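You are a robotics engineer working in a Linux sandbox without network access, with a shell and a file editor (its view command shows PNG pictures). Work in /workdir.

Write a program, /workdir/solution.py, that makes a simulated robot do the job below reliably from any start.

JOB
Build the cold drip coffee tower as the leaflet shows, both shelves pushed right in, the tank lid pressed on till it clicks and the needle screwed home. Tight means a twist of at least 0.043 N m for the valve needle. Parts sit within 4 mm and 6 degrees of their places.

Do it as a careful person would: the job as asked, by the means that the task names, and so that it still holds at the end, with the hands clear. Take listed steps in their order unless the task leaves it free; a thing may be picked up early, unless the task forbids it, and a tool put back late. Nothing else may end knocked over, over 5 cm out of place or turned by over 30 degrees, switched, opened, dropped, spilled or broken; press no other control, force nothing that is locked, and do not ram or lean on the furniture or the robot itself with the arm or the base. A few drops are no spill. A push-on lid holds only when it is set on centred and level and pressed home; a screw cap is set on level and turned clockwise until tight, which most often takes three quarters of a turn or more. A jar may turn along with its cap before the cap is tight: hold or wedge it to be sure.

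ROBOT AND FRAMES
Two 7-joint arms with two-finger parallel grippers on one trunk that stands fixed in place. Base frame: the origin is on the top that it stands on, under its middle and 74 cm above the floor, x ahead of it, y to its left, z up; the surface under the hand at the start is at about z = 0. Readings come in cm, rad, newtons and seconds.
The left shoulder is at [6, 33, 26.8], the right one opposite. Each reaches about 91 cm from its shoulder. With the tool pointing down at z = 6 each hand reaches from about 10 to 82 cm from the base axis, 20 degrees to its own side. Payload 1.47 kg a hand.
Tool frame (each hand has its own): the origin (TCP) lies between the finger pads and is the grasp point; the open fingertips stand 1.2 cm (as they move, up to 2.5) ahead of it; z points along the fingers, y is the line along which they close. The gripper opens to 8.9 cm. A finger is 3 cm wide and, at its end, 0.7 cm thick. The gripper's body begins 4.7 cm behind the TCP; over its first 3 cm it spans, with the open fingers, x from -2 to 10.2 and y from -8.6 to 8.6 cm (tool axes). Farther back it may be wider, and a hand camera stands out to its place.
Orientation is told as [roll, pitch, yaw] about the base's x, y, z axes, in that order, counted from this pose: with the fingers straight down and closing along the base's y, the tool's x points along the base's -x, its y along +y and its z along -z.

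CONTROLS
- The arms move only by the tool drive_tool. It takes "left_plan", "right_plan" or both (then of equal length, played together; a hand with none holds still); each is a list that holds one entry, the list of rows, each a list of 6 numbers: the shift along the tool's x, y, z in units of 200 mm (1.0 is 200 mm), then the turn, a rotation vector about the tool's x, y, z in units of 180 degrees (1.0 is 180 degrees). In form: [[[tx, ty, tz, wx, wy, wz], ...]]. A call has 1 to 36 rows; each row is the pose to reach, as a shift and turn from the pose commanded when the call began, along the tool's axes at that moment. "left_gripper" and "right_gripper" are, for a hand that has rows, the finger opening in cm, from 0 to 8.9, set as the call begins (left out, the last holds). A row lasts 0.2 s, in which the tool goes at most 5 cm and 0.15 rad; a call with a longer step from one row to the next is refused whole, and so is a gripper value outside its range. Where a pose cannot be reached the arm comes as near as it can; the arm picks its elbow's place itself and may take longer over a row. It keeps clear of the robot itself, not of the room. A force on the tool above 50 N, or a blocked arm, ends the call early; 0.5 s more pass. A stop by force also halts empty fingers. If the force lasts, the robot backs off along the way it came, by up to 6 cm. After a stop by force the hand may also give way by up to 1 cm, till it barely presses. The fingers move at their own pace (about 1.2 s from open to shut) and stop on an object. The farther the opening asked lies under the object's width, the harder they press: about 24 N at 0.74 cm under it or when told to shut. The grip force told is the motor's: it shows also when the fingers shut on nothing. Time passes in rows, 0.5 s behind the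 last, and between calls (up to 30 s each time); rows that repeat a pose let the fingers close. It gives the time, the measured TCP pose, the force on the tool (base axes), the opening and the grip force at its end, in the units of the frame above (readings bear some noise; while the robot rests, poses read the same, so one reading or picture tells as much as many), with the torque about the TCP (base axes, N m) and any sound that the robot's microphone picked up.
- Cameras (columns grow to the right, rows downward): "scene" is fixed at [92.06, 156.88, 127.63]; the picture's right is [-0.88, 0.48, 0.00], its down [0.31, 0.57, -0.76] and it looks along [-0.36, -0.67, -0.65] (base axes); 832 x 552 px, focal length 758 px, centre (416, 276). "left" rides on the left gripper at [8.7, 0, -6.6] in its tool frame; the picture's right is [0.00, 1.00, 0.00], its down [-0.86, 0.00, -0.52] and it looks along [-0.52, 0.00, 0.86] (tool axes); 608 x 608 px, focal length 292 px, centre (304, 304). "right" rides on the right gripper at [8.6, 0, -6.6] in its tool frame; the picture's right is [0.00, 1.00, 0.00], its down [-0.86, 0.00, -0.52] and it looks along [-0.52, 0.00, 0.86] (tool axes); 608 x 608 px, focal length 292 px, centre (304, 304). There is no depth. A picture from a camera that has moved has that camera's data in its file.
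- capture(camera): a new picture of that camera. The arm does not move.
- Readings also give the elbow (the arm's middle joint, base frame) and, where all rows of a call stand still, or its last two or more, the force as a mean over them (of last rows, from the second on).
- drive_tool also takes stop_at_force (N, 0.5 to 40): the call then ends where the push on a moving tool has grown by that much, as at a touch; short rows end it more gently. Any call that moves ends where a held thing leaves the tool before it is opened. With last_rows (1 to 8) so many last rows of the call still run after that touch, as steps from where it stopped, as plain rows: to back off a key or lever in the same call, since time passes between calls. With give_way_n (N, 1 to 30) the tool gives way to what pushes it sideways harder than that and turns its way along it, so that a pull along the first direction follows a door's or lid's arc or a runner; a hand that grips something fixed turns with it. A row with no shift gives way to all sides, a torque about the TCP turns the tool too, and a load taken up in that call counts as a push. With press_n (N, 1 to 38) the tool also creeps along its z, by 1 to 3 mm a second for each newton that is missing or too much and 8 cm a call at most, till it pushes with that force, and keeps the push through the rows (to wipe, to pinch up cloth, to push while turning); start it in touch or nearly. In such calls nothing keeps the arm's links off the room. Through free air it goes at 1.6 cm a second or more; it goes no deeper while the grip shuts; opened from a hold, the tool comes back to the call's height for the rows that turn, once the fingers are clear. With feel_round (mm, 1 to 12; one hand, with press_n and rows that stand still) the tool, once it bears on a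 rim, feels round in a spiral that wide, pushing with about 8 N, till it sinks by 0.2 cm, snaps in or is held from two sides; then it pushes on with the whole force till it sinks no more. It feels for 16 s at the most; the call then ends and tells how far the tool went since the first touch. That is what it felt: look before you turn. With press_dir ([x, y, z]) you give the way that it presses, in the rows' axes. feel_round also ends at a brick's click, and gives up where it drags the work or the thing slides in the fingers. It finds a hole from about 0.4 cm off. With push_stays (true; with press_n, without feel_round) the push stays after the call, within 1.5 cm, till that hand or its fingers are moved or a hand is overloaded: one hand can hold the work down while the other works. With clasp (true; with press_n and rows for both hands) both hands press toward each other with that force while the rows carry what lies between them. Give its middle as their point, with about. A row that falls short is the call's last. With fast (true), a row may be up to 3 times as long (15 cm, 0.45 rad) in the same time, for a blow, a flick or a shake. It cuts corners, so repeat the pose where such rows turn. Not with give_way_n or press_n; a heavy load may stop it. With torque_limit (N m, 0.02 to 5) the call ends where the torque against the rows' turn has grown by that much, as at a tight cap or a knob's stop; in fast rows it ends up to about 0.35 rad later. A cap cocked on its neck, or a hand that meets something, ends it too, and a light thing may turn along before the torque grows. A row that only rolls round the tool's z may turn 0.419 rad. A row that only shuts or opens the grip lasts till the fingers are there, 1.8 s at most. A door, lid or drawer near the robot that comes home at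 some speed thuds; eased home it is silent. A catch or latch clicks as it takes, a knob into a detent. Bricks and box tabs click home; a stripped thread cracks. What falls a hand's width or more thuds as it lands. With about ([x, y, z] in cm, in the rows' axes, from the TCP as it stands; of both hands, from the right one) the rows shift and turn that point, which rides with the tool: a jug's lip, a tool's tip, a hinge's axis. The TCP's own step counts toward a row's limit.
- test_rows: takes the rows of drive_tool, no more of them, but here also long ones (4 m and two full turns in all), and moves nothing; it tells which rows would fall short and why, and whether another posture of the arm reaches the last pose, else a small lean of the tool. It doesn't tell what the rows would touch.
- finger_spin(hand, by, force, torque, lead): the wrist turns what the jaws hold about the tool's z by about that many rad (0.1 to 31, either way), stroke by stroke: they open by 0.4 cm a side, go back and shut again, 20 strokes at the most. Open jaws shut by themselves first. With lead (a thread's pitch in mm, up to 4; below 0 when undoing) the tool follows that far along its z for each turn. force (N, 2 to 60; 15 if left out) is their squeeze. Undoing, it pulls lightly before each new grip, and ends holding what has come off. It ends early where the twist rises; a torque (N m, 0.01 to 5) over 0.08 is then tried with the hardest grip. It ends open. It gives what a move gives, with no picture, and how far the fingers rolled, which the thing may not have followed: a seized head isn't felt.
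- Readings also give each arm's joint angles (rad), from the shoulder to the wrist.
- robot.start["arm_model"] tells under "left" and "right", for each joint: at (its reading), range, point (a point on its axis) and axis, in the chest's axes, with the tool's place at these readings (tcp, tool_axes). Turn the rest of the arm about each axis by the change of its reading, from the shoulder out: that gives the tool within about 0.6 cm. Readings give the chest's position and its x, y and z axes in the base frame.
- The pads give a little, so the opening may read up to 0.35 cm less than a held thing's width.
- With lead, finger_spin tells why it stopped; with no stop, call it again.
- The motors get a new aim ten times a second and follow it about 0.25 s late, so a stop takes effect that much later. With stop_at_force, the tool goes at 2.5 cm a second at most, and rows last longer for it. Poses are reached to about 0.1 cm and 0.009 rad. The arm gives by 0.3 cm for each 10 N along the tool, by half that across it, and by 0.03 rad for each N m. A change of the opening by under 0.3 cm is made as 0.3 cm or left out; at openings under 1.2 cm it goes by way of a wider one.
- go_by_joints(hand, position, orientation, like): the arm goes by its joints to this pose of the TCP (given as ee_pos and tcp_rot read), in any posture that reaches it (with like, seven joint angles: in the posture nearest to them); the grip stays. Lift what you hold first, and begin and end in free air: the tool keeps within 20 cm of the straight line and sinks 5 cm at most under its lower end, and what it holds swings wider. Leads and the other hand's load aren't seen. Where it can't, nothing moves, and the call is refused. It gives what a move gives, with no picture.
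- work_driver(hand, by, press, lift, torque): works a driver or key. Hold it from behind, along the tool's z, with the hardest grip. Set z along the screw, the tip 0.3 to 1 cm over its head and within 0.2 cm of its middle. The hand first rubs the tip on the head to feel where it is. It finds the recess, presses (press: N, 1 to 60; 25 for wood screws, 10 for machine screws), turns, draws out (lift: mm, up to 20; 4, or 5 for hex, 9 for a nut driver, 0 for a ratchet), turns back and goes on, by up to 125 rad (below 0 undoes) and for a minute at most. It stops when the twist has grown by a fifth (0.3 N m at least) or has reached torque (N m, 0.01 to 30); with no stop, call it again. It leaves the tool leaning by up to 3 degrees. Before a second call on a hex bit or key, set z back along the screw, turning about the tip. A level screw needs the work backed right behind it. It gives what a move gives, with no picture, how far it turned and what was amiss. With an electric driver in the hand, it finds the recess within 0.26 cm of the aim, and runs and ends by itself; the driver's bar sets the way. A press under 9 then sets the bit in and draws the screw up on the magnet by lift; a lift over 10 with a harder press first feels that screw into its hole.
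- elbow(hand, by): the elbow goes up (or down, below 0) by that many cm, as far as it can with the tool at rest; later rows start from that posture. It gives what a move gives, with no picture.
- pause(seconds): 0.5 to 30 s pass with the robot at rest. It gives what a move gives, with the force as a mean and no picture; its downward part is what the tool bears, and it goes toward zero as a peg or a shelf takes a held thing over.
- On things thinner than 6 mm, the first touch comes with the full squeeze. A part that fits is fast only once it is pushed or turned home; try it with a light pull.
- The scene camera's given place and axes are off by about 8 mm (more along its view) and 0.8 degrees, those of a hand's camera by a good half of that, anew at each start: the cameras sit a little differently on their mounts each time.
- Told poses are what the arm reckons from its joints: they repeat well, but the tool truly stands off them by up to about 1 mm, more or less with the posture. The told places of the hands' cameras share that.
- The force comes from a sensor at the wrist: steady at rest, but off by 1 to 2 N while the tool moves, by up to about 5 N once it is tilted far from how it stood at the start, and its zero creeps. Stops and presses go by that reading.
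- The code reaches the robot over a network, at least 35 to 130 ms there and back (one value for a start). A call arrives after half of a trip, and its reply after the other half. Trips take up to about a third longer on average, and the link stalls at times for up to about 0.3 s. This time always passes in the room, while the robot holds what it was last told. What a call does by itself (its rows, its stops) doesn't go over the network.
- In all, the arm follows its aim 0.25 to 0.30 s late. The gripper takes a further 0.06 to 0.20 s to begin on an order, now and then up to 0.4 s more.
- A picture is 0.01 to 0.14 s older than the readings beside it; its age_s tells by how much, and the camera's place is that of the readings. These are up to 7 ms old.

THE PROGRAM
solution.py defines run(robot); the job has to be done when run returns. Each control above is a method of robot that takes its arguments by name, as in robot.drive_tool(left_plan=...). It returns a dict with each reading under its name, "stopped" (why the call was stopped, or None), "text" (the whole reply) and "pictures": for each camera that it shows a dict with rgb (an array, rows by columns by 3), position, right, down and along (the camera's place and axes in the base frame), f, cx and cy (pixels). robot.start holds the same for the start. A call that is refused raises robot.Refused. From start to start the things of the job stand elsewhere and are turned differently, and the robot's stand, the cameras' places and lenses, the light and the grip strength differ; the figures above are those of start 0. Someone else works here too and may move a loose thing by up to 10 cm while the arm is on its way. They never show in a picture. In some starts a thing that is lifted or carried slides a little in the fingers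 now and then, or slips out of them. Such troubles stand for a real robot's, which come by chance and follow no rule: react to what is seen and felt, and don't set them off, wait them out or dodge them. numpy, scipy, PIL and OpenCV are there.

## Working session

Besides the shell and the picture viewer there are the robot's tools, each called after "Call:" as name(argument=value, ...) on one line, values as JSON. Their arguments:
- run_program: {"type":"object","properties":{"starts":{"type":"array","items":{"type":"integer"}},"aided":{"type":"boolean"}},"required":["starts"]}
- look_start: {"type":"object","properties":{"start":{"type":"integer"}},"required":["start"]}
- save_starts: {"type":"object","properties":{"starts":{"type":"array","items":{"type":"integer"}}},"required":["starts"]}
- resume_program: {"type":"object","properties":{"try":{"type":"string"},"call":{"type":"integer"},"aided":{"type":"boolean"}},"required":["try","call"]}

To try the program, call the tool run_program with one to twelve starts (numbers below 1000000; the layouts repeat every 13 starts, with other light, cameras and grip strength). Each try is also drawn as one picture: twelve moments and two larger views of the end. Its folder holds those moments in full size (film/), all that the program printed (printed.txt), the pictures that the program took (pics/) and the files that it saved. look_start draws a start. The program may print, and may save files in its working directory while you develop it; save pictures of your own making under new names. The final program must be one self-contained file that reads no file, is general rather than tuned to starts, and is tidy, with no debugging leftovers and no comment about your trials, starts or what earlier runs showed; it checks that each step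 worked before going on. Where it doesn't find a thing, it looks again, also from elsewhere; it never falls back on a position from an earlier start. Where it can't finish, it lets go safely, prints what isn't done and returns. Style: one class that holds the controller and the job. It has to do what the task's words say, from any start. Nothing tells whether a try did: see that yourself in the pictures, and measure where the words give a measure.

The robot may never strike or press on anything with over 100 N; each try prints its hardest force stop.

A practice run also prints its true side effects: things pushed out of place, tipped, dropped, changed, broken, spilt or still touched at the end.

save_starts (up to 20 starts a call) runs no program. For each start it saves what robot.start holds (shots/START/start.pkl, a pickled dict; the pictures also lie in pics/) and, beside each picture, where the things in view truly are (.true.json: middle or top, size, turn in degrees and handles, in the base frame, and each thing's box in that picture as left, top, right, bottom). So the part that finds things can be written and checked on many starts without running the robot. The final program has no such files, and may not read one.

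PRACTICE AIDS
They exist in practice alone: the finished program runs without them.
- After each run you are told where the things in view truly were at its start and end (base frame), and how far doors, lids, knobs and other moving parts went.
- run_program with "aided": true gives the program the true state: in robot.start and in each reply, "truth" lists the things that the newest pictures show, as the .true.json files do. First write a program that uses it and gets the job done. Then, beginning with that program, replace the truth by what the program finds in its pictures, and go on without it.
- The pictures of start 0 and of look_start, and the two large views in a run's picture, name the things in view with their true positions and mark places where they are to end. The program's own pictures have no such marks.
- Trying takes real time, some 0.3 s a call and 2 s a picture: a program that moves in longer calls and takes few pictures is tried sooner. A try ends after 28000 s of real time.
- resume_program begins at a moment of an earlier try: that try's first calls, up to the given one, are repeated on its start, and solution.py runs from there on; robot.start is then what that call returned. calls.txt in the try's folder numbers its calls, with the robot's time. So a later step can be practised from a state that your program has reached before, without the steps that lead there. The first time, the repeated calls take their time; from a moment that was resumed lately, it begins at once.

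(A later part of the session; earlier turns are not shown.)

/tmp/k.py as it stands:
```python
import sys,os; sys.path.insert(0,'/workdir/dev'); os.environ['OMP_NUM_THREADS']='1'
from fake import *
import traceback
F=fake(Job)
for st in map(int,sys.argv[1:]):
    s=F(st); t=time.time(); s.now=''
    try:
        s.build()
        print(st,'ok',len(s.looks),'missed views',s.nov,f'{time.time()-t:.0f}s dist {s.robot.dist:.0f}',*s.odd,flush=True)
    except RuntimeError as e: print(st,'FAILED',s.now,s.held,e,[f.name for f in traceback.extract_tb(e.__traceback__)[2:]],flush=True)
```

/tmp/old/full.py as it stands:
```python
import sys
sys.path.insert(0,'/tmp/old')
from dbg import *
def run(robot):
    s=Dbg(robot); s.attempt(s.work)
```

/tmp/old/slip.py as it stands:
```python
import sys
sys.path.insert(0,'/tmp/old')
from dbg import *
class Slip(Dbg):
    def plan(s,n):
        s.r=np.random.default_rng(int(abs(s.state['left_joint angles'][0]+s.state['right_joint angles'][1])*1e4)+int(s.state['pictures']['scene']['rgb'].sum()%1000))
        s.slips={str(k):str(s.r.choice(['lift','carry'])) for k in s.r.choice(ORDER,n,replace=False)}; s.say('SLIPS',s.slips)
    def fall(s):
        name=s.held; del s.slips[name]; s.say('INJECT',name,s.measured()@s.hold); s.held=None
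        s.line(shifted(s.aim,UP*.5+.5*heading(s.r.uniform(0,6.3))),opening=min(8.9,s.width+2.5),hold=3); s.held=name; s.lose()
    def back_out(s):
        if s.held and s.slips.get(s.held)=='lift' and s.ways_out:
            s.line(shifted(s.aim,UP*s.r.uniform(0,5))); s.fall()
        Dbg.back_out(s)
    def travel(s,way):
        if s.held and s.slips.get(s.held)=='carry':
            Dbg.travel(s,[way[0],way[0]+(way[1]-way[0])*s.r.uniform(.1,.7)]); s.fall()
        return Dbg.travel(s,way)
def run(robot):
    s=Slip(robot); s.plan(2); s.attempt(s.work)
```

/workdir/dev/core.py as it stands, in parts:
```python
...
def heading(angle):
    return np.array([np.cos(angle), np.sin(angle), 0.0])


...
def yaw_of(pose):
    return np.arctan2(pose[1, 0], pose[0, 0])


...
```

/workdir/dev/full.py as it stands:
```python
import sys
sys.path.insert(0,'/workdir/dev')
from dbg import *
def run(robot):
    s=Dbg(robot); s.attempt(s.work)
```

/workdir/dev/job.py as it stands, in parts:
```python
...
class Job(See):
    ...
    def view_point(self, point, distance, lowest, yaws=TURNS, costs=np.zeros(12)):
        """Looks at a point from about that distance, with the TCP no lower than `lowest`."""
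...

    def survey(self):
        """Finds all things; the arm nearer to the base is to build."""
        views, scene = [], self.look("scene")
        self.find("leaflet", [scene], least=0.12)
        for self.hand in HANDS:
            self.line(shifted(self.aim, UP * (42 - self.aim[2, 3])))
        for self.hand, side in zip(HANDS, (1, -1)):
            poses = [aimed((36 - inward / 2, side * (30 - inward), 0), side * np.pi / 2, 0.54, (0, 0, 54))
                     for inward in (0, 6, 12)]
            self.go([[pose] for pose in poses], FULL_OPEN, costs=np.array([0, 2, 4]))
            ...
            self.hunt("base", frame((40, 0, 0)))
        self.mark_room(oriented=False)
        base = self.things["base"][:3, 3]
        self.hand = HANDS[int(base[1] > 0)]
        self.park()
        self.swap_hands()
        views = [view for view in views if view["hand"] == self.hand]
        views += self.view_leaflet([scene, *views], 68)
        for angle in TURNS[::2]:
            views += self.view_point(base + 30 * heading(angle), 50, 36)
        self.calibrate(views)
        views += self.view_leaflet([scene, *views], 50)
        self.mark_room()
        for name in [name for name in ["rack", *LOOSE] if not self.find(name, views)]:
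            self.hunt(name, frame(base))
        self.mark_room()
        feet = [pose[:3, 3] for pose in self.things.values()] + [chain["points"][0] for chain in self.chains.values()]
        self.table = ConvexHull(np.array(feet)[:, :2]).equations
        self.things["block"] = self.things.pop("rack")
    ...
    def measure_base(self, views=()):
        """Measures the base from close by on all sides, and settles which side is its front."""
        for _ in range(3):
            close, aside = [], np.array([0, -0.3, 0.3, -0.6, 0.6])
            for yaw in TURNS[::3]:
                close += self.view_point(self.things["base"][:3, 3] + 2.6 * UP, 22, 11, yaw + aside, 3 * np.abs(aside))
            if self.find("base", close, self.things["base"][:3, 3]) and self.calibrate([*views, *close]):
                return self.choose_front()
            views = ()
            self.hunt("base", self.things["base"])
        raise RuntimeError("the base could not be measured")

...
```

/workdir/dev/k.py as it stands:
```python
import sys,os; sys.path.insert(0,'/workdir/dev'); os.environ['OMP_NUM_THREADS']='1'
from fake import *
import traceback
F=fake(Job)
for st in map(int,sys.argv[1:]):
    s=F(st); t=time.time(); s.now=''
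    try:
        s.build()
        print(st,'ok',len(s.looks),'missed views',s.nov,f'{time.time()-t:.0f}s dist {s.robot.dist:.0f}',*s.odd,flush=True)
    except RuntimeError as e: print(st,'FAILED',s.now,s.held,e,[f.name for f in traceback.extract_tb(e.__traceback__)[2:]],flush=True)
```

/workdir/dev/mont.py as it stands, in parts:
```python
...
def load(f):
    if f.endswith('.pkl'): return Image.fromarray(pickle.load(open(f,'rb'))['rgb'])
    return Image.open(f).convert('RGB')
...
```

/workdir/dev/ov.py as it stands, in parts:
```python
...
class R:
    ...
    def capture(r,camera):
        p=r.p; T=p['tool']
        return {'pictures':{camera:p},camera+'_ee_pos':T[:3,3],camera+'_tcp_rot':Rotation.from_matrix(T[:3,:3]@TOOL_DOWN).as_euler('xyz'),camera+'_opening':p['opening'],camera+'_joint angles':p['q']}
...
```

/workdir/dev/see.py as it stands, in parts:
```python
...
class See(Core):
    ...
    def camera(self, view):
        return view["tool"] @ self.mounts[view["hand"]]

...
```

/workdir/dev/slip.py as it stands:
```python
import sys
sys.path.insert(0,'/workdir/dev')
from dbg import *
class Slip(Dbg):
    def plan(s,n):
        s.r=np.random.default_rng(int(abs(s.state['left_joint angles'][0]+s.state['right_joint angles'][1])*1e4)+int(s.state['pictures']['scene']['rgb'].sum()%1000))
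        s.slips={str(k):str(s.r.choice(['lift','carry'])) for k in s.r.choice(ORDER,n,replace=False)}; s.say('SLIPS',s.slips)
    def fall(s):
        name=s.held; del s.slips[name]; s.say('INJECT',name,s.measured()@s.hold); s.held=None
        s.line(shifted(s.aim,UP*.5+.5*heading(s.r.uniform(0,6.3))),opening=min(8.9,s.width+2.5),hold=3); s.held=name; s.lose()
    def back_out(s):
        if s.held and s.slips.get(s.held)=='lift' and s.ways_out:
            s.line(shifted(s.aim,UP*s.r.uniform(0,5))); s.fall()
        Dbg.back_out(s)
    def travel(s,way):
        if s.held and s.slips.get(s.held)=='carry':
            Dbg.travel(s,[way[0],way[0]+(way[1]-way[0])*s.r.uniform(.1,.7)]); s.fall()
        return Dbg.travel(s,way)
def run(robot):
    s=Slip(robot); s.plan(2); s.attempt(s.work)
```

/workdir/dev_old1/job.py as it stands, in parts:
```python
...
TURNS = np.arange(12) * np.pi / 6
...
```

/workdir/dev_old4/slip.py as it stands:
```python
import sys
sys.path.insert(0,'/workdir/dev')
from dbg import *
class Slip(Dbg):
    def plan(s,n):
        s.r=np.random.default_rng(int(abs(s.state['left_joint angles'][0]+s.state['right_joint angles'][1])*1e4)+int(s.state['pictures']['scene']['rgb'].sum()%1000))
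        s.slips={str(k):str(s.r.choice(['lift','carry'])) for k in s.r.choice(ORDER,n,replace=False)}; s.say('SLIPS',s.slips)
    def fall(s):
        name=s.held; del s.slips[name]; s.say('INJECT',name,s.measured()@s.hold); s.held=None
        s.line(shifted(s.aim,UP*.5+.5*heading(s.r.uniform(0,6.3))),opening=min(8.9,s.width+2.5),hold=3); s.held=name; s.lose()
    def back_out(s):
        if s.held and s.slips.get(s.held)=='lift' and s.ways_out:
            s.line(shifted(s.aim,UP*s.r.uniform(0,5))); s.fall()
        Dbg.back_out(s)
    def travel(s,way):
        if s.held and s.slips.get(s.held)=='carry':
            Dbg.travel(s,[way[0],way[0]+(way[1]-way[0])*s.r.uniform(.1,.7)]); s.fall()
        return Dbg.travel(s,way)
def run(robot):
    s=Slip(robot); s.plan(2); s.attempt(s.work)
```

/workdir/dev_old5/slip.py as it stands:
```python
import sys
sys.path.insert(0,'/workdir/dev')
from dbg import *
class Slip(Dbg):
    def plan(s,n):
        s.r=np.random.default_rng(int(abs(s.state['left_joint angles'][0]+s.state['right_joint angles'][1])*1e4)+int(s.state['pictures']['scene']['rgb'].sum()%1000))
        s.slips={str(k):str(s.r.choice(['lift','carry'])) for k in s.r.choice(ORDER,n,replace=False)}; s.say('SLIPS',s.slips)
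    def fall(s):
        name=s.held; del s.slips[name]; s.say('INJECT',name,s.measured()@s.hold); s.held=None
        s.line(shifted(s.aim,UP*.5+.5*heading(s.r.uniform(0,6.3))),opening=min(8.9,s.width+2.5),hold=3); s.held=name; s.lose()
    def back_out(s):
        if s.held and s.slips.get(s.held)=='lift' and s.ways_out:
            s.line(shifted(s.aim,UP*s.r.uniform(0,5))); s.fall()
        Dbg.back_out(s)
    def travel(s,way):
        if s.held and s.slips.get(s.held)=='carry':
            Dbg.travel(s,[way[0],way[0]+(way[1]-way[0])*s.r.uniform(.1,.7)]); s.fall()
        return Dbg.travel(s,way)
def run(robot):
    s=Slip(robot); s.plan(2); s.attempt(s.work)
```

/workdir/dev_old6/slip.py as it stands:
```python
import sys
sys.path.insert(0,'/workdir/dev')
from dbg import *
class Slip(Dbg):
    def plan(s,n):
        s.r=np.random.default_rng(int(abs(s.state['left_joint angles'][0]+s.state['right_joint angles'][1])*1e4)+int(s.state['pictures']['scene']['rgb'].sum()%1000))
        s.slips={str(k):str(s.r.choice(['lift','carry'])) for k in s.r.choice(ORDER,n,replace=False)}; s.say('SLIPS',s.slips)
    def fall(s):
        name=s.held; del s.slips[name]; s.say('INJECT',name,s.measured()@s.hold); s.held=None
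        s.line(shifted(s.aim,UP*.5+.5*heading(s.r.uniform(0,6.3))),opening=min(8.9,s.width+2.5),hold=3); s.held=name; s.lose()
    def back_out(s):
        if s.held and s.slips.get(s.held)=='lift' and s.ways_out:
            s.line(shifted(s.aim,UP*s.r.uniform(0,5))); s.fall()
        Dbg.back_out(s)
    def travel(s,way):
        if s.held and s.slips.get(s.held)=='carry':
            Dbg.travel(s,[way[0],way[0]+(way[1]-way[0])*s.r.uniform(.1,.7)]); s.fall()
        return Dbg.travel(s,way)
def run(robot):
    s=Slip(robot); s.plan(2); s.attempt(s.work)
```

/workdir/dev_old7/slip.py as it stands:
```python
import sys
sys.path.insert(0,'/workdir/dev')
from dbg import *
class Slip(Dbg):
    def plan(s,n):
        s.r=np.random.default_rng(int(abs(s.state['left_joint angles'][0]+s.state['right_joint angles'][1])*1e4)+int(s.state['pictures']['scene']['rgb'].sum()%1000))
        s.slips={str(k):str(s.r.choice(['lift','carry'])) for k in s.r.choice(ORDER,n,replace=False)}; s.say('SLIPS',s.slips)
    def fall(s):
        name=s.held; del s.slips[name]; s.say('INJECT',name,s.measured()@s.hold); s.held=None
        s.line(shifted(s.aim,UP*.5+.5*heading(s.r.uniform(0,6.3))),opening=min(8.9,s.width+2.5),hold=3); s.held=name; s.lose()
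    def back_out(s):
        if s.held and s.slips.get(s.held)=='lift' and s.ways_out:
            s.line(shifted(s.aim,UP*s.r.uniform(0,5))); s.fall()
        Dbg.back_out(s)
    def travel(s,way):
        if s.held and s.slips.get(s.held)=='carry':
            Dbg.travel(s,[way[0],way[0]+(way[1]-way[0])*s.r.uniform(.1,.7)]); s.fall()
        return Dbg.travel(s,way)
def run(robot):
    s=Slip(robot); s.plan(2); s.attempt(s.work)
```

Call:
run_program(starts=[156,143,144,146], aided=true)

```text
start 156: the program ran to its end; ended at 1191 s after 667 calls; force stops 0; side effects: none; picture: runs/070_start156/film.png
truly, at the start (base frame, cm): slate base middle [20.0, 25.8, 1.3], turned -92.0 degrees; slotted upright middle [28.9, 1.5, 12.8], turned 91.0 degrees; slotted shelf middle [48.6, 20.1, 0.5], turned -153.0 degrees; slotted upright middle [28.8, 7.0, 12.8], turned 91.0 degrees; slotted shelf middle [40.4, -15.5, 0.5], turned 134.0 degrees; coffee carafe middle [35.1, 24.4, 3.6], turned 93.0 degrees; funnel ring middle [33.9, 42.3, 0.9], turned -41.0 degrees; rubber collar middle [56.6, 40.7, 0.9], turned 6.0 degrees; brew glass middle [26.7, 70.5, 3.1], turned -81.0 degrees; coffee basket middle [30.4, 55.8, 2.0], turned 59.0 degrees; shower plate middle [43.4, 39.7, 1.2], turned -79.0 degrees; drip nozzle middle [46.0, 47.5, 1.2], turned 154.0 degrees; water tank middle [46.4, 72.7, 3.6], turned 1.0 degrees; tank lid middle [49.7, 60.0, 0.8], turned -100.0 degrees; valve needle middle [11.7, 11.0, 0.8], turned -144.0 degrees; parts block middle [28.8, 7.0, 2.3], turned 91.0 degrees
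truly, at the end (base frame, cm): slate base middle [34.5, 26.4, 1.3], turned -88.0 degrees; slotted upright middle [34.6, 21.2, 13.2], turned 91.0 degrees; slotted shelf middle [36.2, 26.4, 11.1], turned 91.0 degrees; slotted upright middle [34.4, 31.6, 13.2], turned 91.0 degrees; slotted shelf middle [36.2, 26.4, 22.7], turned 91.0 degrees; coffee carafe middle [34.5, 26.4, 4.4], turned 125.0 degrees; funnel ring middle [34.5, 26.4, 8.2], turned -69.0 degrees; rubber collar middle [34.6, 26.4, 11.7], turned -53.0 degrees; brew glass middle [34.6, 26.5, 14.0], turned -168.0 degrees; coffee basket middle [34.6, 26.5, 16.1], turned 0.0 degrees; shower plate middle [34.7, 26.6, 18.7], turned -107.0 degrees; drip nozzle middle [34.5, 26.3, 23.2], turned -145.0 degrees; water tank middle [34.5, 26.4, 26.8], turned 77.0 degrees; tank lid middle [34.4, 26.4, 30.6], turned 4.0 degrees; valve needle middle [34.5, 26.4, 28.7], turned 174.0 degrees; leaflet middle [3.4, 63.4, 13.3], turned 97.0 degrees
#209 LOST lower shelf [49.32 18.44 2.33 y-153.1 t0.0]
#210 CALL drive_tool it slipped out of the fingers
#210 lower shelf: it slipped out of the fingers
#665 The tower is built.
#667 DONE cpu 92 MB 332

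start 143: the program ran to its end; ended at 1057 s after 620 calls; force stops 0; side effects: none; picture: runs/070_start143/film.png
truly, at the start (base frame, cm): slate base middle [20.0, 25.8, 1.3], turned -92.0 degrees; slotted upright middle [28.9, 1.5, 12.8], turned 91.0 degrees; slotted shelf middle [48.6, 20.1, 0.5], turned -153.0 degrees; slotted upright middle [28.8, 7.0, 12.8], turned 91.0 degrees; slotted shelf middle [40.3, -15.5, 0.5], turned 134.0 degrees; coffee carafe middle [35.1, 24.4, 3.6], turned 93.0 degrees; funnel ring middle [33.9, 42.3, 0.9], turned -41.0 degrees; rubber collar middle [56.6, 40.7, 0.9], turned 6.0 degrees; brew glass middle [26.8, 70.4, 3.1], turned -81.0 degrees; coffee basket middle [30.4, 55.8, 2.0], turned 59.0 degrees; shower plate middle [43.4, 39.7, 1.2], turned -79.0 degrees; drip nozzle middle [46.0, 47.5, 1.2], turned 154.0 degrees; water tank middle [46.4, 72.7, 3.6], turned 1.0 degrees; tank lid middle [49.7, 60.0, 0.8], turned -100.0 degrees; valve needle middle [11.7, 11.0, 0.8], turned -144.0 degrees; parts block middle [28.8, 7.0, 2.3], turned 91.0 degrees
truly, at the end (base frame, cm): slate base middle [34.9, 27.0, 1.3], turned -92.0 degrees; slotted upright middle [34.7, 21.8, 13.2], turned 88.0 degrees; slotted shelf middle [36.4, 27.0, 11.1], turned 88.0 degrees; slotted upright middle [35.0, 32.2, 13.2], turned 87.0 degrees; slotted shelf middle [36.4, 26.9, 22.7], turned 88.0 degrees; coffee carafe middle [34.9, 27.0, 4.4], turned 122.0 degrees; funnel ring middle [34.9, 26.9, 8.2], turned -73.0 degrees; rubber collar middle [34.8, 27.1, 11.7], turned -57.0 degrees; brew glass middle [34.8, 27.1, 14.0], turned -173.0 degrees; coffee basket middle [34.8, 27.2, 16.1], turned -3.0 degrees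; shower plate middle [34.9, 27.2, 18.7], turned -50.0 degrees; drip nozzle middle [34.8, 26.9, 23.2], turned -149.0 degrees; water tank middle [34.7, 27.0, 26.8], turned 129.0 degrees; tank lid middle [34.7, 27.0, 30.6], turned 25.0 degrees; valve needle middle [34.7, 27.0, 28.7], turned 81.0 degrees; leaflet middle [3.4, 63.4, 13.3], turned 97.0 degrees
#618 The tower is built.
#620 DONE cpu 85 MB 302

start 144: the program ran to its end; ended at 1077 s after 625 calls; force stops 0; side effects: none; picture: runs/070_start144/film.png
truly, at the start (base frame, cm): slate base middle [24.9, 31.5, 1.3], turned 25.0 degrees; slotted upright middle [21.5, -4.2, 12.8], turned 94.0 degrees; slotted shelf middle [37.5, 10.2, 0.5], turned 79.0 degrees; slotted upright middle [21.1, 1.3, 12.8], turned 94.0 degrees; slotted shelf middle [39.8, -12.3, 0.5], turned 145.0 degrees; coffee carafe middle [42.0, 47.2, 3.6], turned -91.0 degrees; funnel ring middle [54.2, 8.1, 0.9], turned -158.0 degrees; rubber collar middle [53.0, 56.1, 0.9], turned 90.0 degrees; brew glass middle [25.2, 47.5, 3.1], turned 45.0 degrees; coffee basket middle [50.2, 23.9, 2.0], turned -178.0 degrees; shower plate middle [50.5, 65.0, 1.2], turned -103.0 degrees; drip nozzle middle [47.2, 39.8, 1.2], turned -88.0 degrees; water tank middle [27.9, 69.9, 3.6], turned 172.0 degrees; tank lid middle [39.4, 64.2, 0.8], turned -151.0 degrees; valve needle middle [23.9, 17.3, 0.8], turned 4.0 degrees; parts block middle [21.1, 1.3, 2.3], turned 94.0 degrees
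truly, at the end (base frame, cm): slate base middle [36.9, 30.1, 1.3], turned 25.0 degrees; slotted upright middle [32.1, 27.9, 13.2], turned 25.0 degrees; slotted shelf middle [37.5, 28.6, 11.1], turned 24.0 degrees; slotted upright middle [41.6, 32.2, 13.2], turned 25.0 degrees; slotted shelf middle [37.5, 28.6, 22.7], turned 24.0 degrees; coffee carafe middle [36.9, 30.1, 4.4], turned -125.0 degrees; funnel ring middle [36.9, 30.2, 8.2], turned -133.0 degrees; rubber collar middle [36.8, 30.0, 11.7], turned -3.0 degrees; brew glass middle [36.8, 30.0, 14.0], turned -110.0 degrees; coffee basket middle [36.7, 30.0, 16.1], turned -34.0 degrees; shower plate middle [36.7, 29.9, 18.7], turned -167.0 degrees; drip nozzle middle [36.9, 30.0, 23.2], turned 57.0 degrees; water tank middle [37.0, 30.0, 26.8], turned -64.0 degrees; tank lid middle [37.0, 30.0, 30.6], turned -29.0 degrees; valve needle middle [37.0, 30.0, 28.7], turned -95.0 degrees; leaflet middle [9.0, 66.0, 13.3], turned 90.0 degrees
#621 The tower is built.
#623 DONE cpu 85 MB 320

start 146: the program ran to its end; ended at 1067 s after 620 calls; force stops 0; side effects: none; picture: runs/070_start146/film.png
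truly, at the start (base frame, cm): slate base middle [24.1, 24.6, 1.3], turned 40.0 degrees; slotted upright middle [19.3, -3.9, 12.8], turned 69.0 degrees; slotted shelf middle [48.3, 13.9, 0.5], turned 8.0 degrees; slotted upright middle [21.3, 1.2, 12.8], turned 69.0 degrees; slotted shelf middle [35.2, -16.5, 0.5], turned 163.0 degrees; coffee carafe middle [30.4, 43.7, 3.6], turned -33.0 degrees; funnel ring middle [46.8, 40.3, 0.9], turned 170.0 degrees; rubber collar middle [40.2, 56.0, 0.9], turned -9.0 degrees; brew glass middle [53.5, 51.8, 3.1], turned -137.0 degrees; coffee basket middle [25.1, 54.2, 2.0], turned -32.0 degrees; shower plate middle [42.5, 23.9, 1.2], turned 1.0 degrees; drip nozzle middle [40.3, 64.4, 1.2], turned -174.0 degrees; water tank middle [27.5, 65.5, 3.6], turned -89.0 degrees; tank lid middle [54.9, 64.6, 0.8], turned -177.0 degrees; valve needle middle [20.4, 41.7, 0.8], turned 144.0 degrees; parts block middle [21.3, 1.2, 2.3], turned 69.0 degrees
truly, at the end (base frame, cm): slate base middle [38.8, 29.0, 1.3], turned 40.0 degrees; slotted upright middle [34.8, 25.7, 13.2], turned 40.0 degrees; slotted shelf middle [39.8, 27.9, 11.1], turned 40.0 degrees; slotted upright middle [42.8, 32.4, 13.2], turned 40.0 degrees; slotted shelf middle [39.8, 27.8, 22.7], turned 40.0 degrees; coffee carafe middle [38.9, 29.1, 4.4], turned -83.0 degrees; funnel ring middle [39.0, 29.1, 8.2], turned 179.0 degrees; rubber collar middle [38.8, 29.1, 11.7], turned -88.0 degrees; brew glass middle [38.7, 29.2, 14.0], turned -158.0 degrees; coffee basket middle [38.8, 29.2, 16.1], turned -83.0 degrees; shower plate middle [38.8, 29.3, 18.7], turned -19.0 degrees; drip nozzle middle [38.8, 29.1, 23.2], turned 15.0 degrees; water tank middle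 [38.7, 29.2, 26.8], turned 47.0 degrees; tank lid middle [38.7, 29.2, 30.6], turned -43.0 degrees; valve needle middle [38.7, 29.2, 28.7], turned 141.0 degrees; leaflet middle [3.9, 64.3, 13.3], turned 83.0 degrees
#465 GO off by 7.87 from [ 0.96 -0.92 -0.84  1.86  0.07  0.97  2.12] plan [ 1.04 -1.   -0.84  1.76 -0.33  1.2   2.66] got [ 0.7  -0.72 -0.85  1.76  0.13  1.17  2.34] None
#618 The tower is built.
#620 DONE cpu 99 MB 305
```

```bash
cd /workdir; python3 - <<'E'
L=[l.split() for l in open('runs/065_start156/calls.txt')]
import itertools
for k,g in itertools.groupby(L,key=lambda l:l[3]):
    g=list(g)
    if k=='drive_tool' and len(g)>11: print(g[0][0],g[-1][0],len(g),g[0][1],g[-1][1])
print(' '.join(f"{l[0]}{l[3][0]}" for l in L[125:380] if l[3]=='capture'))
E
grep -n "calibrated\|SAVED\|lowered" runs/070_start156/log.txt | head -20
```

```text
75 86 12 137.2 158.8
114 141 28 204.9 241.8
144 162 19 244.9 273.9
201 232 32 332.2 375.4
236 267 32 379.6 426.8
292 323 32 467.2 514.9
327 358 32 519.7 569.4
405 416 12 641.6 659.9
761 878 118 1234.0 1518.9
143c 163c 167c 170c 176c 187c 192c 200c 235c 270c 282c 291c 326c 362c 374c
5:#48 calibrated 0.94 [20.00 25.80 0.00 y88.0 t0.0] [ 8.59  0.36 -6.56]
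37:#103 calibrated 0.94 [34.63 26.30 0.00 y-88.3 t0.0] [ 8.33  0.22 -6.49]
38:#103 SAVED carafe 179.20
49:#122 lowered (0, 0) -0.04 [-0.1  0.2  0.9]
52:#126 SAVED ring 222.00
63:#145 lowered (0, 0) 0.01 [0.6 0.5 0.4]
66:#149 SAVED first upright 255.50
74:#170 lowered (0, 0) 0.05 [ 0.1 -0.1  0.4]
77:#173 SAVED second upright 293.30
85:#191 lowered (0, 0) 0.12 [0.2 0.3 0.2]
88:#194 SAVED lower shelf 329.20
114:#266 SAVED collar 441.00
124:#296 lowered (0, 0) 0.29 [ 0.2  0.2 -0.3]
127:#300 SAVED glass 495.90
138:#324 lowered (0, 0) 1.40 [-0.6  0.1  0.1]
139:#327 lowered (1, 0) 1.51 [-0.3  0.   0.2]
140:#330 lowered (-1, 0) 1.32 [-0.4  0.1  0. ]
141:#333 lowered (0, 1) -0.03 [0.  0.4 0.2]
144:#337 SAVED basket 555.10
155:#362 lowered (0, 0) -0.06 [-0.2  0.4  1. ]
```

```bash
cd /workdir; cat > solution.py <<'E'
def run(robot):
    o=robot.capture(camera='left')
    print(o['left_ee_pos'],o['left_tcp_rot'],o['left_opening'],o['left_ft_force'])
    for t in o['truth']:
        if t['name'].split()[-1] in ('base','carafe','upright'): print(t['name'],t['centre'],t['foot_top_z'],t['yaw'],t['tilt'])
E
sed -n '110,122p;200,208p' runs/065_start156/calls.txt | tr '\n' ';'
```

```text
110 198.7 s drive_tool;111 200.2 s drive_tool;112 202.9 s go_by_joints;113 203.1 s capture;114 204.9 s drive_tool;115 205.8 s drive_tool;116 207.9 s drive_tool;117 209.2 s drive_tool;118 210.7 s drive_tool;119 211.6 s drive_tool;120 213.6 s drive_tool;121 214.5 s drive_tool;122 215.4 s drive_tool;200 330.8 s capture;201 332.2 s drive_tool;202 333.1 s drive_tool;203 335.2 s drive_tool;204 336.5 s drive_tool;205 337.8 s drive_tool;206 338.7 s drive_tool;207 340.6 s drive_tool;208 341.6 s drive_tool;
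```

Call:
resume_program(try="runs/065_start156", call=120, aided=true)

```text
start 156: the program crashed; ended at 214 s after 1 calls; force stops 0; side effects: tower carafe is still touched; picture: runs/071_start156/film.png
truly, at the start (base frame, cm): slate base middle [20.0, 25.8, 1.3], turned -92.0 degrees; slotted upright middle [28.9, 1.5, 12.8], turned 91.0 degrees; slotted shelf middle [48.6, 20.1, 0.5], turned -153.0 degrees; slotted upright middle [28.8, 7.0, 12.8], turned 91.0 degrees; slotted shelf middle [40.4, -15.5, 0.5], turned 134.0 degrees; coffee carafe middle [35.1, 24.4, 3.6], turned 93.0 degrees; funnel ring middle [33.9, 42.3, 0.9], turned -41.0 degrees; rubber collar middle [56.6, 40.7, 0.9], turned 6.0 degrees; brew glass middle [26.7, 70.5, 3.1], turned -81.0 degrees; coffee basket middle [30.4, 55.8, 2.0], turned 59.0 degrees; shower plate middle [43.4, 39.7, 1.2], turned -79.0 degrees; drip nozzle middle [46.0, 47.5, 1.2], turned 154.0 degrees; water tank middle [46.4, 72.7, 3.6], turned 1.0 degrees; tank lid middle [49.7, 60.0, 0.8], turned -100.0 degrees; valve needle middle [11.7, 11.0, 0.8], turned -144.0 degrees; parts block middle [28.8, 7.0, 2.3], turned 91.0 degrees
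truly, at the end (base frame, cm): slate base middle [34.7, 26.5, 1.3], turned -90.0 degrees; slotted upright middle [28.9, 1.5, 12.8], turned 91.0 degrees; slotted shelf middle [48.6, 20.1, 0.5], turned -153.0 degrees; slotted upright middle [28.8, 7.0, 12.8], turned 91.0 degrees; slotted shelf middle [40.4, -15.5, 0.5], turned 134.0 degrees; coffee carafe middle [34.9, 26.7, 6.2], turned 92.0 degrees; funnel ring middle [33.9, 42.3, 0.9], turned -41.0 degrees; rubber collar middle [56.6, 40.7, 0.9], turned 6.0 degrees; brew glass middle [26.7, 70.5, 3.1], turned -81.0 degrees; coffee basket middle [30.4, 55.8, 2.0], turned 59.0 degrees; shower plate middle [43.4, 39.7, 1.2], turned -79.0 degrees; drip nozzle middle [46.0, 47.5, 1.2], turned 154.0 degrees; water tank middle [46.4, 72.7, 3.6], turned 1.0 degrees; tank lid middle [49.7, 60.0, 0.8], turned -100.0 degrees; valve needle middle [11.7, 11.0, 0.8], turned -144.0 degrees; parts block middle [28.8, 7.0, 2.3], turned 91.0 degrees
Traceback (most recent call last):
  File "solution.py", line 3, in run
    print(o['left_ee_pos'],o['left_tcp_rot'],o['left_opening'],o['left_ft_force'])
          ~^^^^^^^^^^^^^^^
KeyError: 'left_ee_pos'
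```

Call:
resume_program(try="runs/065_start156", call=207, aided=true)

```text
start 156: the program crashed; ended at 341 s after 1 calls; force stops 0; side effects: tower upright1 is still touched; picture: runs/072_start156/film.png
truly, at the start (base frame, cm): slate base middle [20.0, 25.8, 1.3], turned -92.0 degrees; slotted upright middle [28.9, 1.5, 12.8], turned 91.0 degrees; slotted shelf middle [48.6, 20.1, 0.5], turned -153.0 degrees; slotted upright middle [28.8, 7.0, 12.8], turned 91.0 degrees; slotted shelf middle [40.4, -15.5, 0.5], turned 134.0 degrees; coffee carafe middle [35.1, 24.4, 3.6], turned 93.0 degrees; funnel ring middle [33.9, 42.3, 0.9], turned -41.0 degrees; rubber collar middle [56.6, 40.7, 0.9], turned 6.0 degrees; brew glass middle [26.7, 70.5, 3.1], turned -81.0 degrees; coffee basket middle [30.4, 55.8, 2.0], turned 59.0 degrees; shower plate middle [43.4, 39.7, 1.2], turned -79.0 degrees; drip nozzle middle [46.0, 47.5, 1.2], turned 154.0 degrees; water tank middle [46.4, 72.7, 3.6], turned 1.0 degrees; tank lid middle [49.7, 60.0, 0.8], turned -100.0 degrees; valve needle middle [11.7, 11.0, 0.8], turned -144.0 degrees; parts block middle [28.8, 7.0, 2.3], turned 91.0 degrees
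truly, at the end (base frame, cm): slate base middle [34.7, 26.5, 1.3], turned -90.0 degrees; slotted upright middle [28.8, 1.5, 12.8], turned 90.0 degrees; slotted shelf middle [48.6, 20.1, 0.5], turned -153.0 degrees; slotted upright middle [34.8, 31.8, 14.8], turned 88.0 degrees; slotted shelf middle [40.4, -15.5, 0.5], turned 134.0 degrees; coffee carafe middle [34.7, 26.6, 4.4], turned 92.0 degrees; funnel ring middle [34.7, 26.6, 8.2], turned -72.0 degrees; rubber collar middle [56.6, 40.7, 0.9], turned 6.0 degrees; brew glass middle [26.7, 70.5, 3.1], turned -81.0 degrees; coffee basket middle [30.4, 55.8, 2.0], turned 59.0 degrees; shower plate middle [43.4, 39.7, 1.2], turned -79.0 degrees; drip nozzle middle [46.0, 47.5, 1.2], turned 154.0 degrees; water tank middle [46.4, 72.7, 3.6], turned 1.0 degrees; tank lid middle [49.7, 60.0, 0.8], turned -100.0 degrees; valve needle middle [11.7, 11.0, 0.8], turned -144.0 degrees; parts block middle [28.8, 7.0, 2.3], turned 90.0 degrees
Traceback (most recent call last):
  File "solution.py", line 3, in run
    print(o['left_ee_pos'],o['left_tcp_rot'],o['left_opening'],o['left_ft_force'])
          ~^^^^^^^^^^^^^^^
KeyError: 'left_ee_pos'
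```

```bash
cd /workdir; cat > /tmp/b.py <<'E'
import sys,os; os.environ['OMP_NUM_THREADS']='1'; sys.path.insert(0,'/workdir/dev')
from fallen import *
for f in sorted(glob.glob('/workdir/runs/0[5-7]*/log.txt')):
    d=os.path.dirname(f); run=os.path.basename(d); log=open(f).read()
    if int(run[:3])<59: continue
    cal=[int(m.group(1)) for m in re.finditer(r'#(\d+) calibrated',log)]
    if len(cal)<2: continue
    vs=sorted(int(x[-7:-4]) for x in glob.glob(d+'/v*.pkl'))
    a=load(run,cal[-1]); nxt=[c for c in vs if c>cal[-1]]; b=load(run,nxt[0])
    t=[t for t in a['truth'] if t['name']=='slate base'][0]
    dm=np.linalg.inv(a['mount'])@b['mount']; B=b['things']['base']
    m0=np.linalg.inv(CAMERA)@b['mount']
    print(run[:3]+run[9:],'drag' if 'drag' in log else '    ','err',B[:2,3]-t['centre'][:2],f"{(np.degrees(yaw_of(B))-t['yaw']+90)%180-90:5.1f}",'drift',dm[:3,3],np.degrees(Rotation.from_matrix(dm[:3,:3]).as_rotvec()),'roll %.2f'%np.degrees(Rotation.from_matrix(m0[:3,:3]).as_rotvec())[2])
E
python3 /tmp/b.py
```

```text
059105 drag err [-0.04  0.01]   0.3 drift [0.03 0.27 0.04] [ 0.34 -0.15  0.21] roll 0.33
059106      err [0.01 0.01]  -0.0 drift [ 0.06  0.03 -0.01] [ 0.02 -0.05 -0.02] roll -0.09
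059107 drag err [0.1  0.02]  -0.5 drift [ 0.12 -0.09  0.2 ] [-0.27 -0.43  0.83] roll 0.31
059108      err [0.11 0.03]   0.2 drift [ 0.08 -0.01  0.01] [ 0.01 -0.04 -0.05] roll -0.34
059109      err [0.01 0.07]   0.1 drift [-0.04 -0.2   0.03] [-0.23  0.05  0.  ] roll 0.32
059111      err [ 0.02 -0.03]   0.3 drift [-0.01  0.08 -0.  ] [ 0.07  0.02 -0.  ] roll 0.33
059112      err [-0.1  -0.04]   0.2 drift [ 0.02  0.18 -0.05] [ 0.19  0.03 -0.03] roll -0.12
062113      err [0.05 0.05]  -0.2 drift [-0.05  0.17  0.02] [0.16 0.03 0.01] roll 0.15
062114 drag err [ 0.02 -0.11]   0.3 drift [-0.14 -0.1   0.1 ] [-0.28  0.21  0.04] roll -0.23
062116      err [ 0.01 -0.03]   0.4 drift [0.06 0.14 0.05] [ 0.15 -0.09 -0.  ] roll -0.05
062117 drag err [-0.02  0.05]  -0.1 drift [-0.18 -0.31  0.02] [-0.3   0.2   0.15] roll -0.28
062120 drag err [0.04 0.05]  -0.2 drift [ 0.08 -0.07 -0.05] [-0.16 -0.23  0.38] roll 0.37
062123 drag err [0.09 0.01]  -0.4 drift [-0.11  0.28  0.04] [0.23 0.19 0.02] roll 0.37
062128      err [ 0.07 -0.01]   0.3 drift [-0.04 -0.05 -0.01] [-0.04  0.04 -0.01] roll 0.02
064136 drag err [0.01 0.03]  -0.3 drift [-0.11  0.09  0.  ] [-0.02  0.09  0.11] roll -0.04
064137      err [0.01 0.02]   0.4 drift [-0.1   0.12  0.03] [ 0.11  0.09 -0.01] roll 0.40
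064138      err [-0.04 -0.01]   0.3 drift [ 0.23  0.11 -0.04] [ 0.09 -0.2   0.05] roll 0.27
064139      err [0.11 0.1 ]  -0.1 drift [0.2  0.17 0.04] [ 0.13 -0.24 -0.07] roll 0.14
064140 drag err [-0.07  0.05]  -0.3 drift [ 0.16 -0.03 -0.23] [ 0.06 -0.02  0.08] roll -0.09
064141      err [-0.05 -0.1 ]   0.3 drift [ 0.22 -0.13  0.02] [-0.14 -0.2   0.06] roll -0.07
064149 drag err [-0.04 -0.  ]  -1.4 drift [ 0.35 -0.01 -0.09] [-0.07 -0.96  1.31] roll 1.48
066154      err [0.02 0.11]   0.5 drift [ 0.01  0.04 -0.1 ] [0.05 0.01 0.02] roll -0.37
070143 drag err [-0.03 -0.01]   0.3 drift [0.07 0.12 0.04] [ 0.16  0.14 -0.22] roll -0.60
070144 drag err [-0.05 -0.02]   0.5 drift [ 0.02  0.08 -0.  ] [ 0.1   0.05 -0.33] roll -0.14
070146 drag err [0.04 0.03]  -0.2 drift [ 0.01 -0.02  0.05] [-0.12 -0.17  0.54] roll 0.50
070156 drag err [ 0.13 -0.1 ]  -0.3 drift [-0.14  0.18  0.2 ] [ 0.42  0.32 -0.13] roll 0.07
```

```bash
cd /workdir; python3 - <<'E'
def edit(p,pairs):
    s=open(p).read()
    for old,new in pairs:
        assert s.count(old)==1,(s.count(old),old)
        s=s.replace(old,new)
    open(p,'w').write(s)
edit('dev/job.py',[('''    def survey(self):
''','''    def view_around(self):
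        """Wide views of the table on all sides of the base."""
        base = self.things["base"][:3, 3]
        return [view for angle in TURNS[::2] for view in self.view_point(base + 30 * heading(angle), 50, 36)]

    def survey(self):
'''),
('''        for angle in TURNS[::2]:
            views += self.view_point(base + 30 * heading(angle), 50, 36)
''','''        views += self.view_around()
'''),
('''        for _ in range(3):
            close, aside = [], np.array([0, -0.3, 0.3, -0.6, 0.6])
''','''        for _ in range(3):
            # Close views alone cannot tell a turn of the base from a roll of the camera.
            views = views or self.view_around()
            close, aside = [], np.array([0, -0.3, 0.3, -0.6, 0.6])
''')])
E
grep -n "def measure_base" -A16 dev/job.py; timeout 500 python3 dev/k.py 2 2>&1 | tail -32 | cut -c1-170; cp dev/full.py solution.py
```

```text
322:    def measure_base(self, views=()):
323-        """Measures the base from close by on all sides, and settles which side is its front."""
324-        for _ in range(3):
325-            # Close views alone cannot tell a turn of the base from a roll of the camera.
326-            views = views or self.view_around()
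327-            close, aside = [], np.array([0, -0.3, 0.3, -0.6, 0.6])
328-            for yaw in TURNS[::3]:
329-                close += self.view_point(self.things["base"][:3, 3] + 2.6 * UP, 22, 11, yaw + aside, 3 * np.abs(aside))
330-            if self.find("base", close, self.things["base"][:3, 3]) and self.calibrate([*views, *close]):
331-                return self.choose_front()
332-            views = ()
333-            self.hunt("base", self.things["base"])
334-        raise RuntimeError("the base could not be measured")
335-
336-    def refit(self, view, name, slack, reach=0.3, least=0.35):
337-        """Measures a thing anew near its known place; gives the share of its edges seen, or 0 if it is not there."""
338-        before = self.things[name]
   grasp basket [0.   0.55 3.64] -0.25
2 ok 77 missed views 0 26s dist 96
```

```bash
cd /workdir; cp dev/slip.py solution.py
```

```text
(no output)
```

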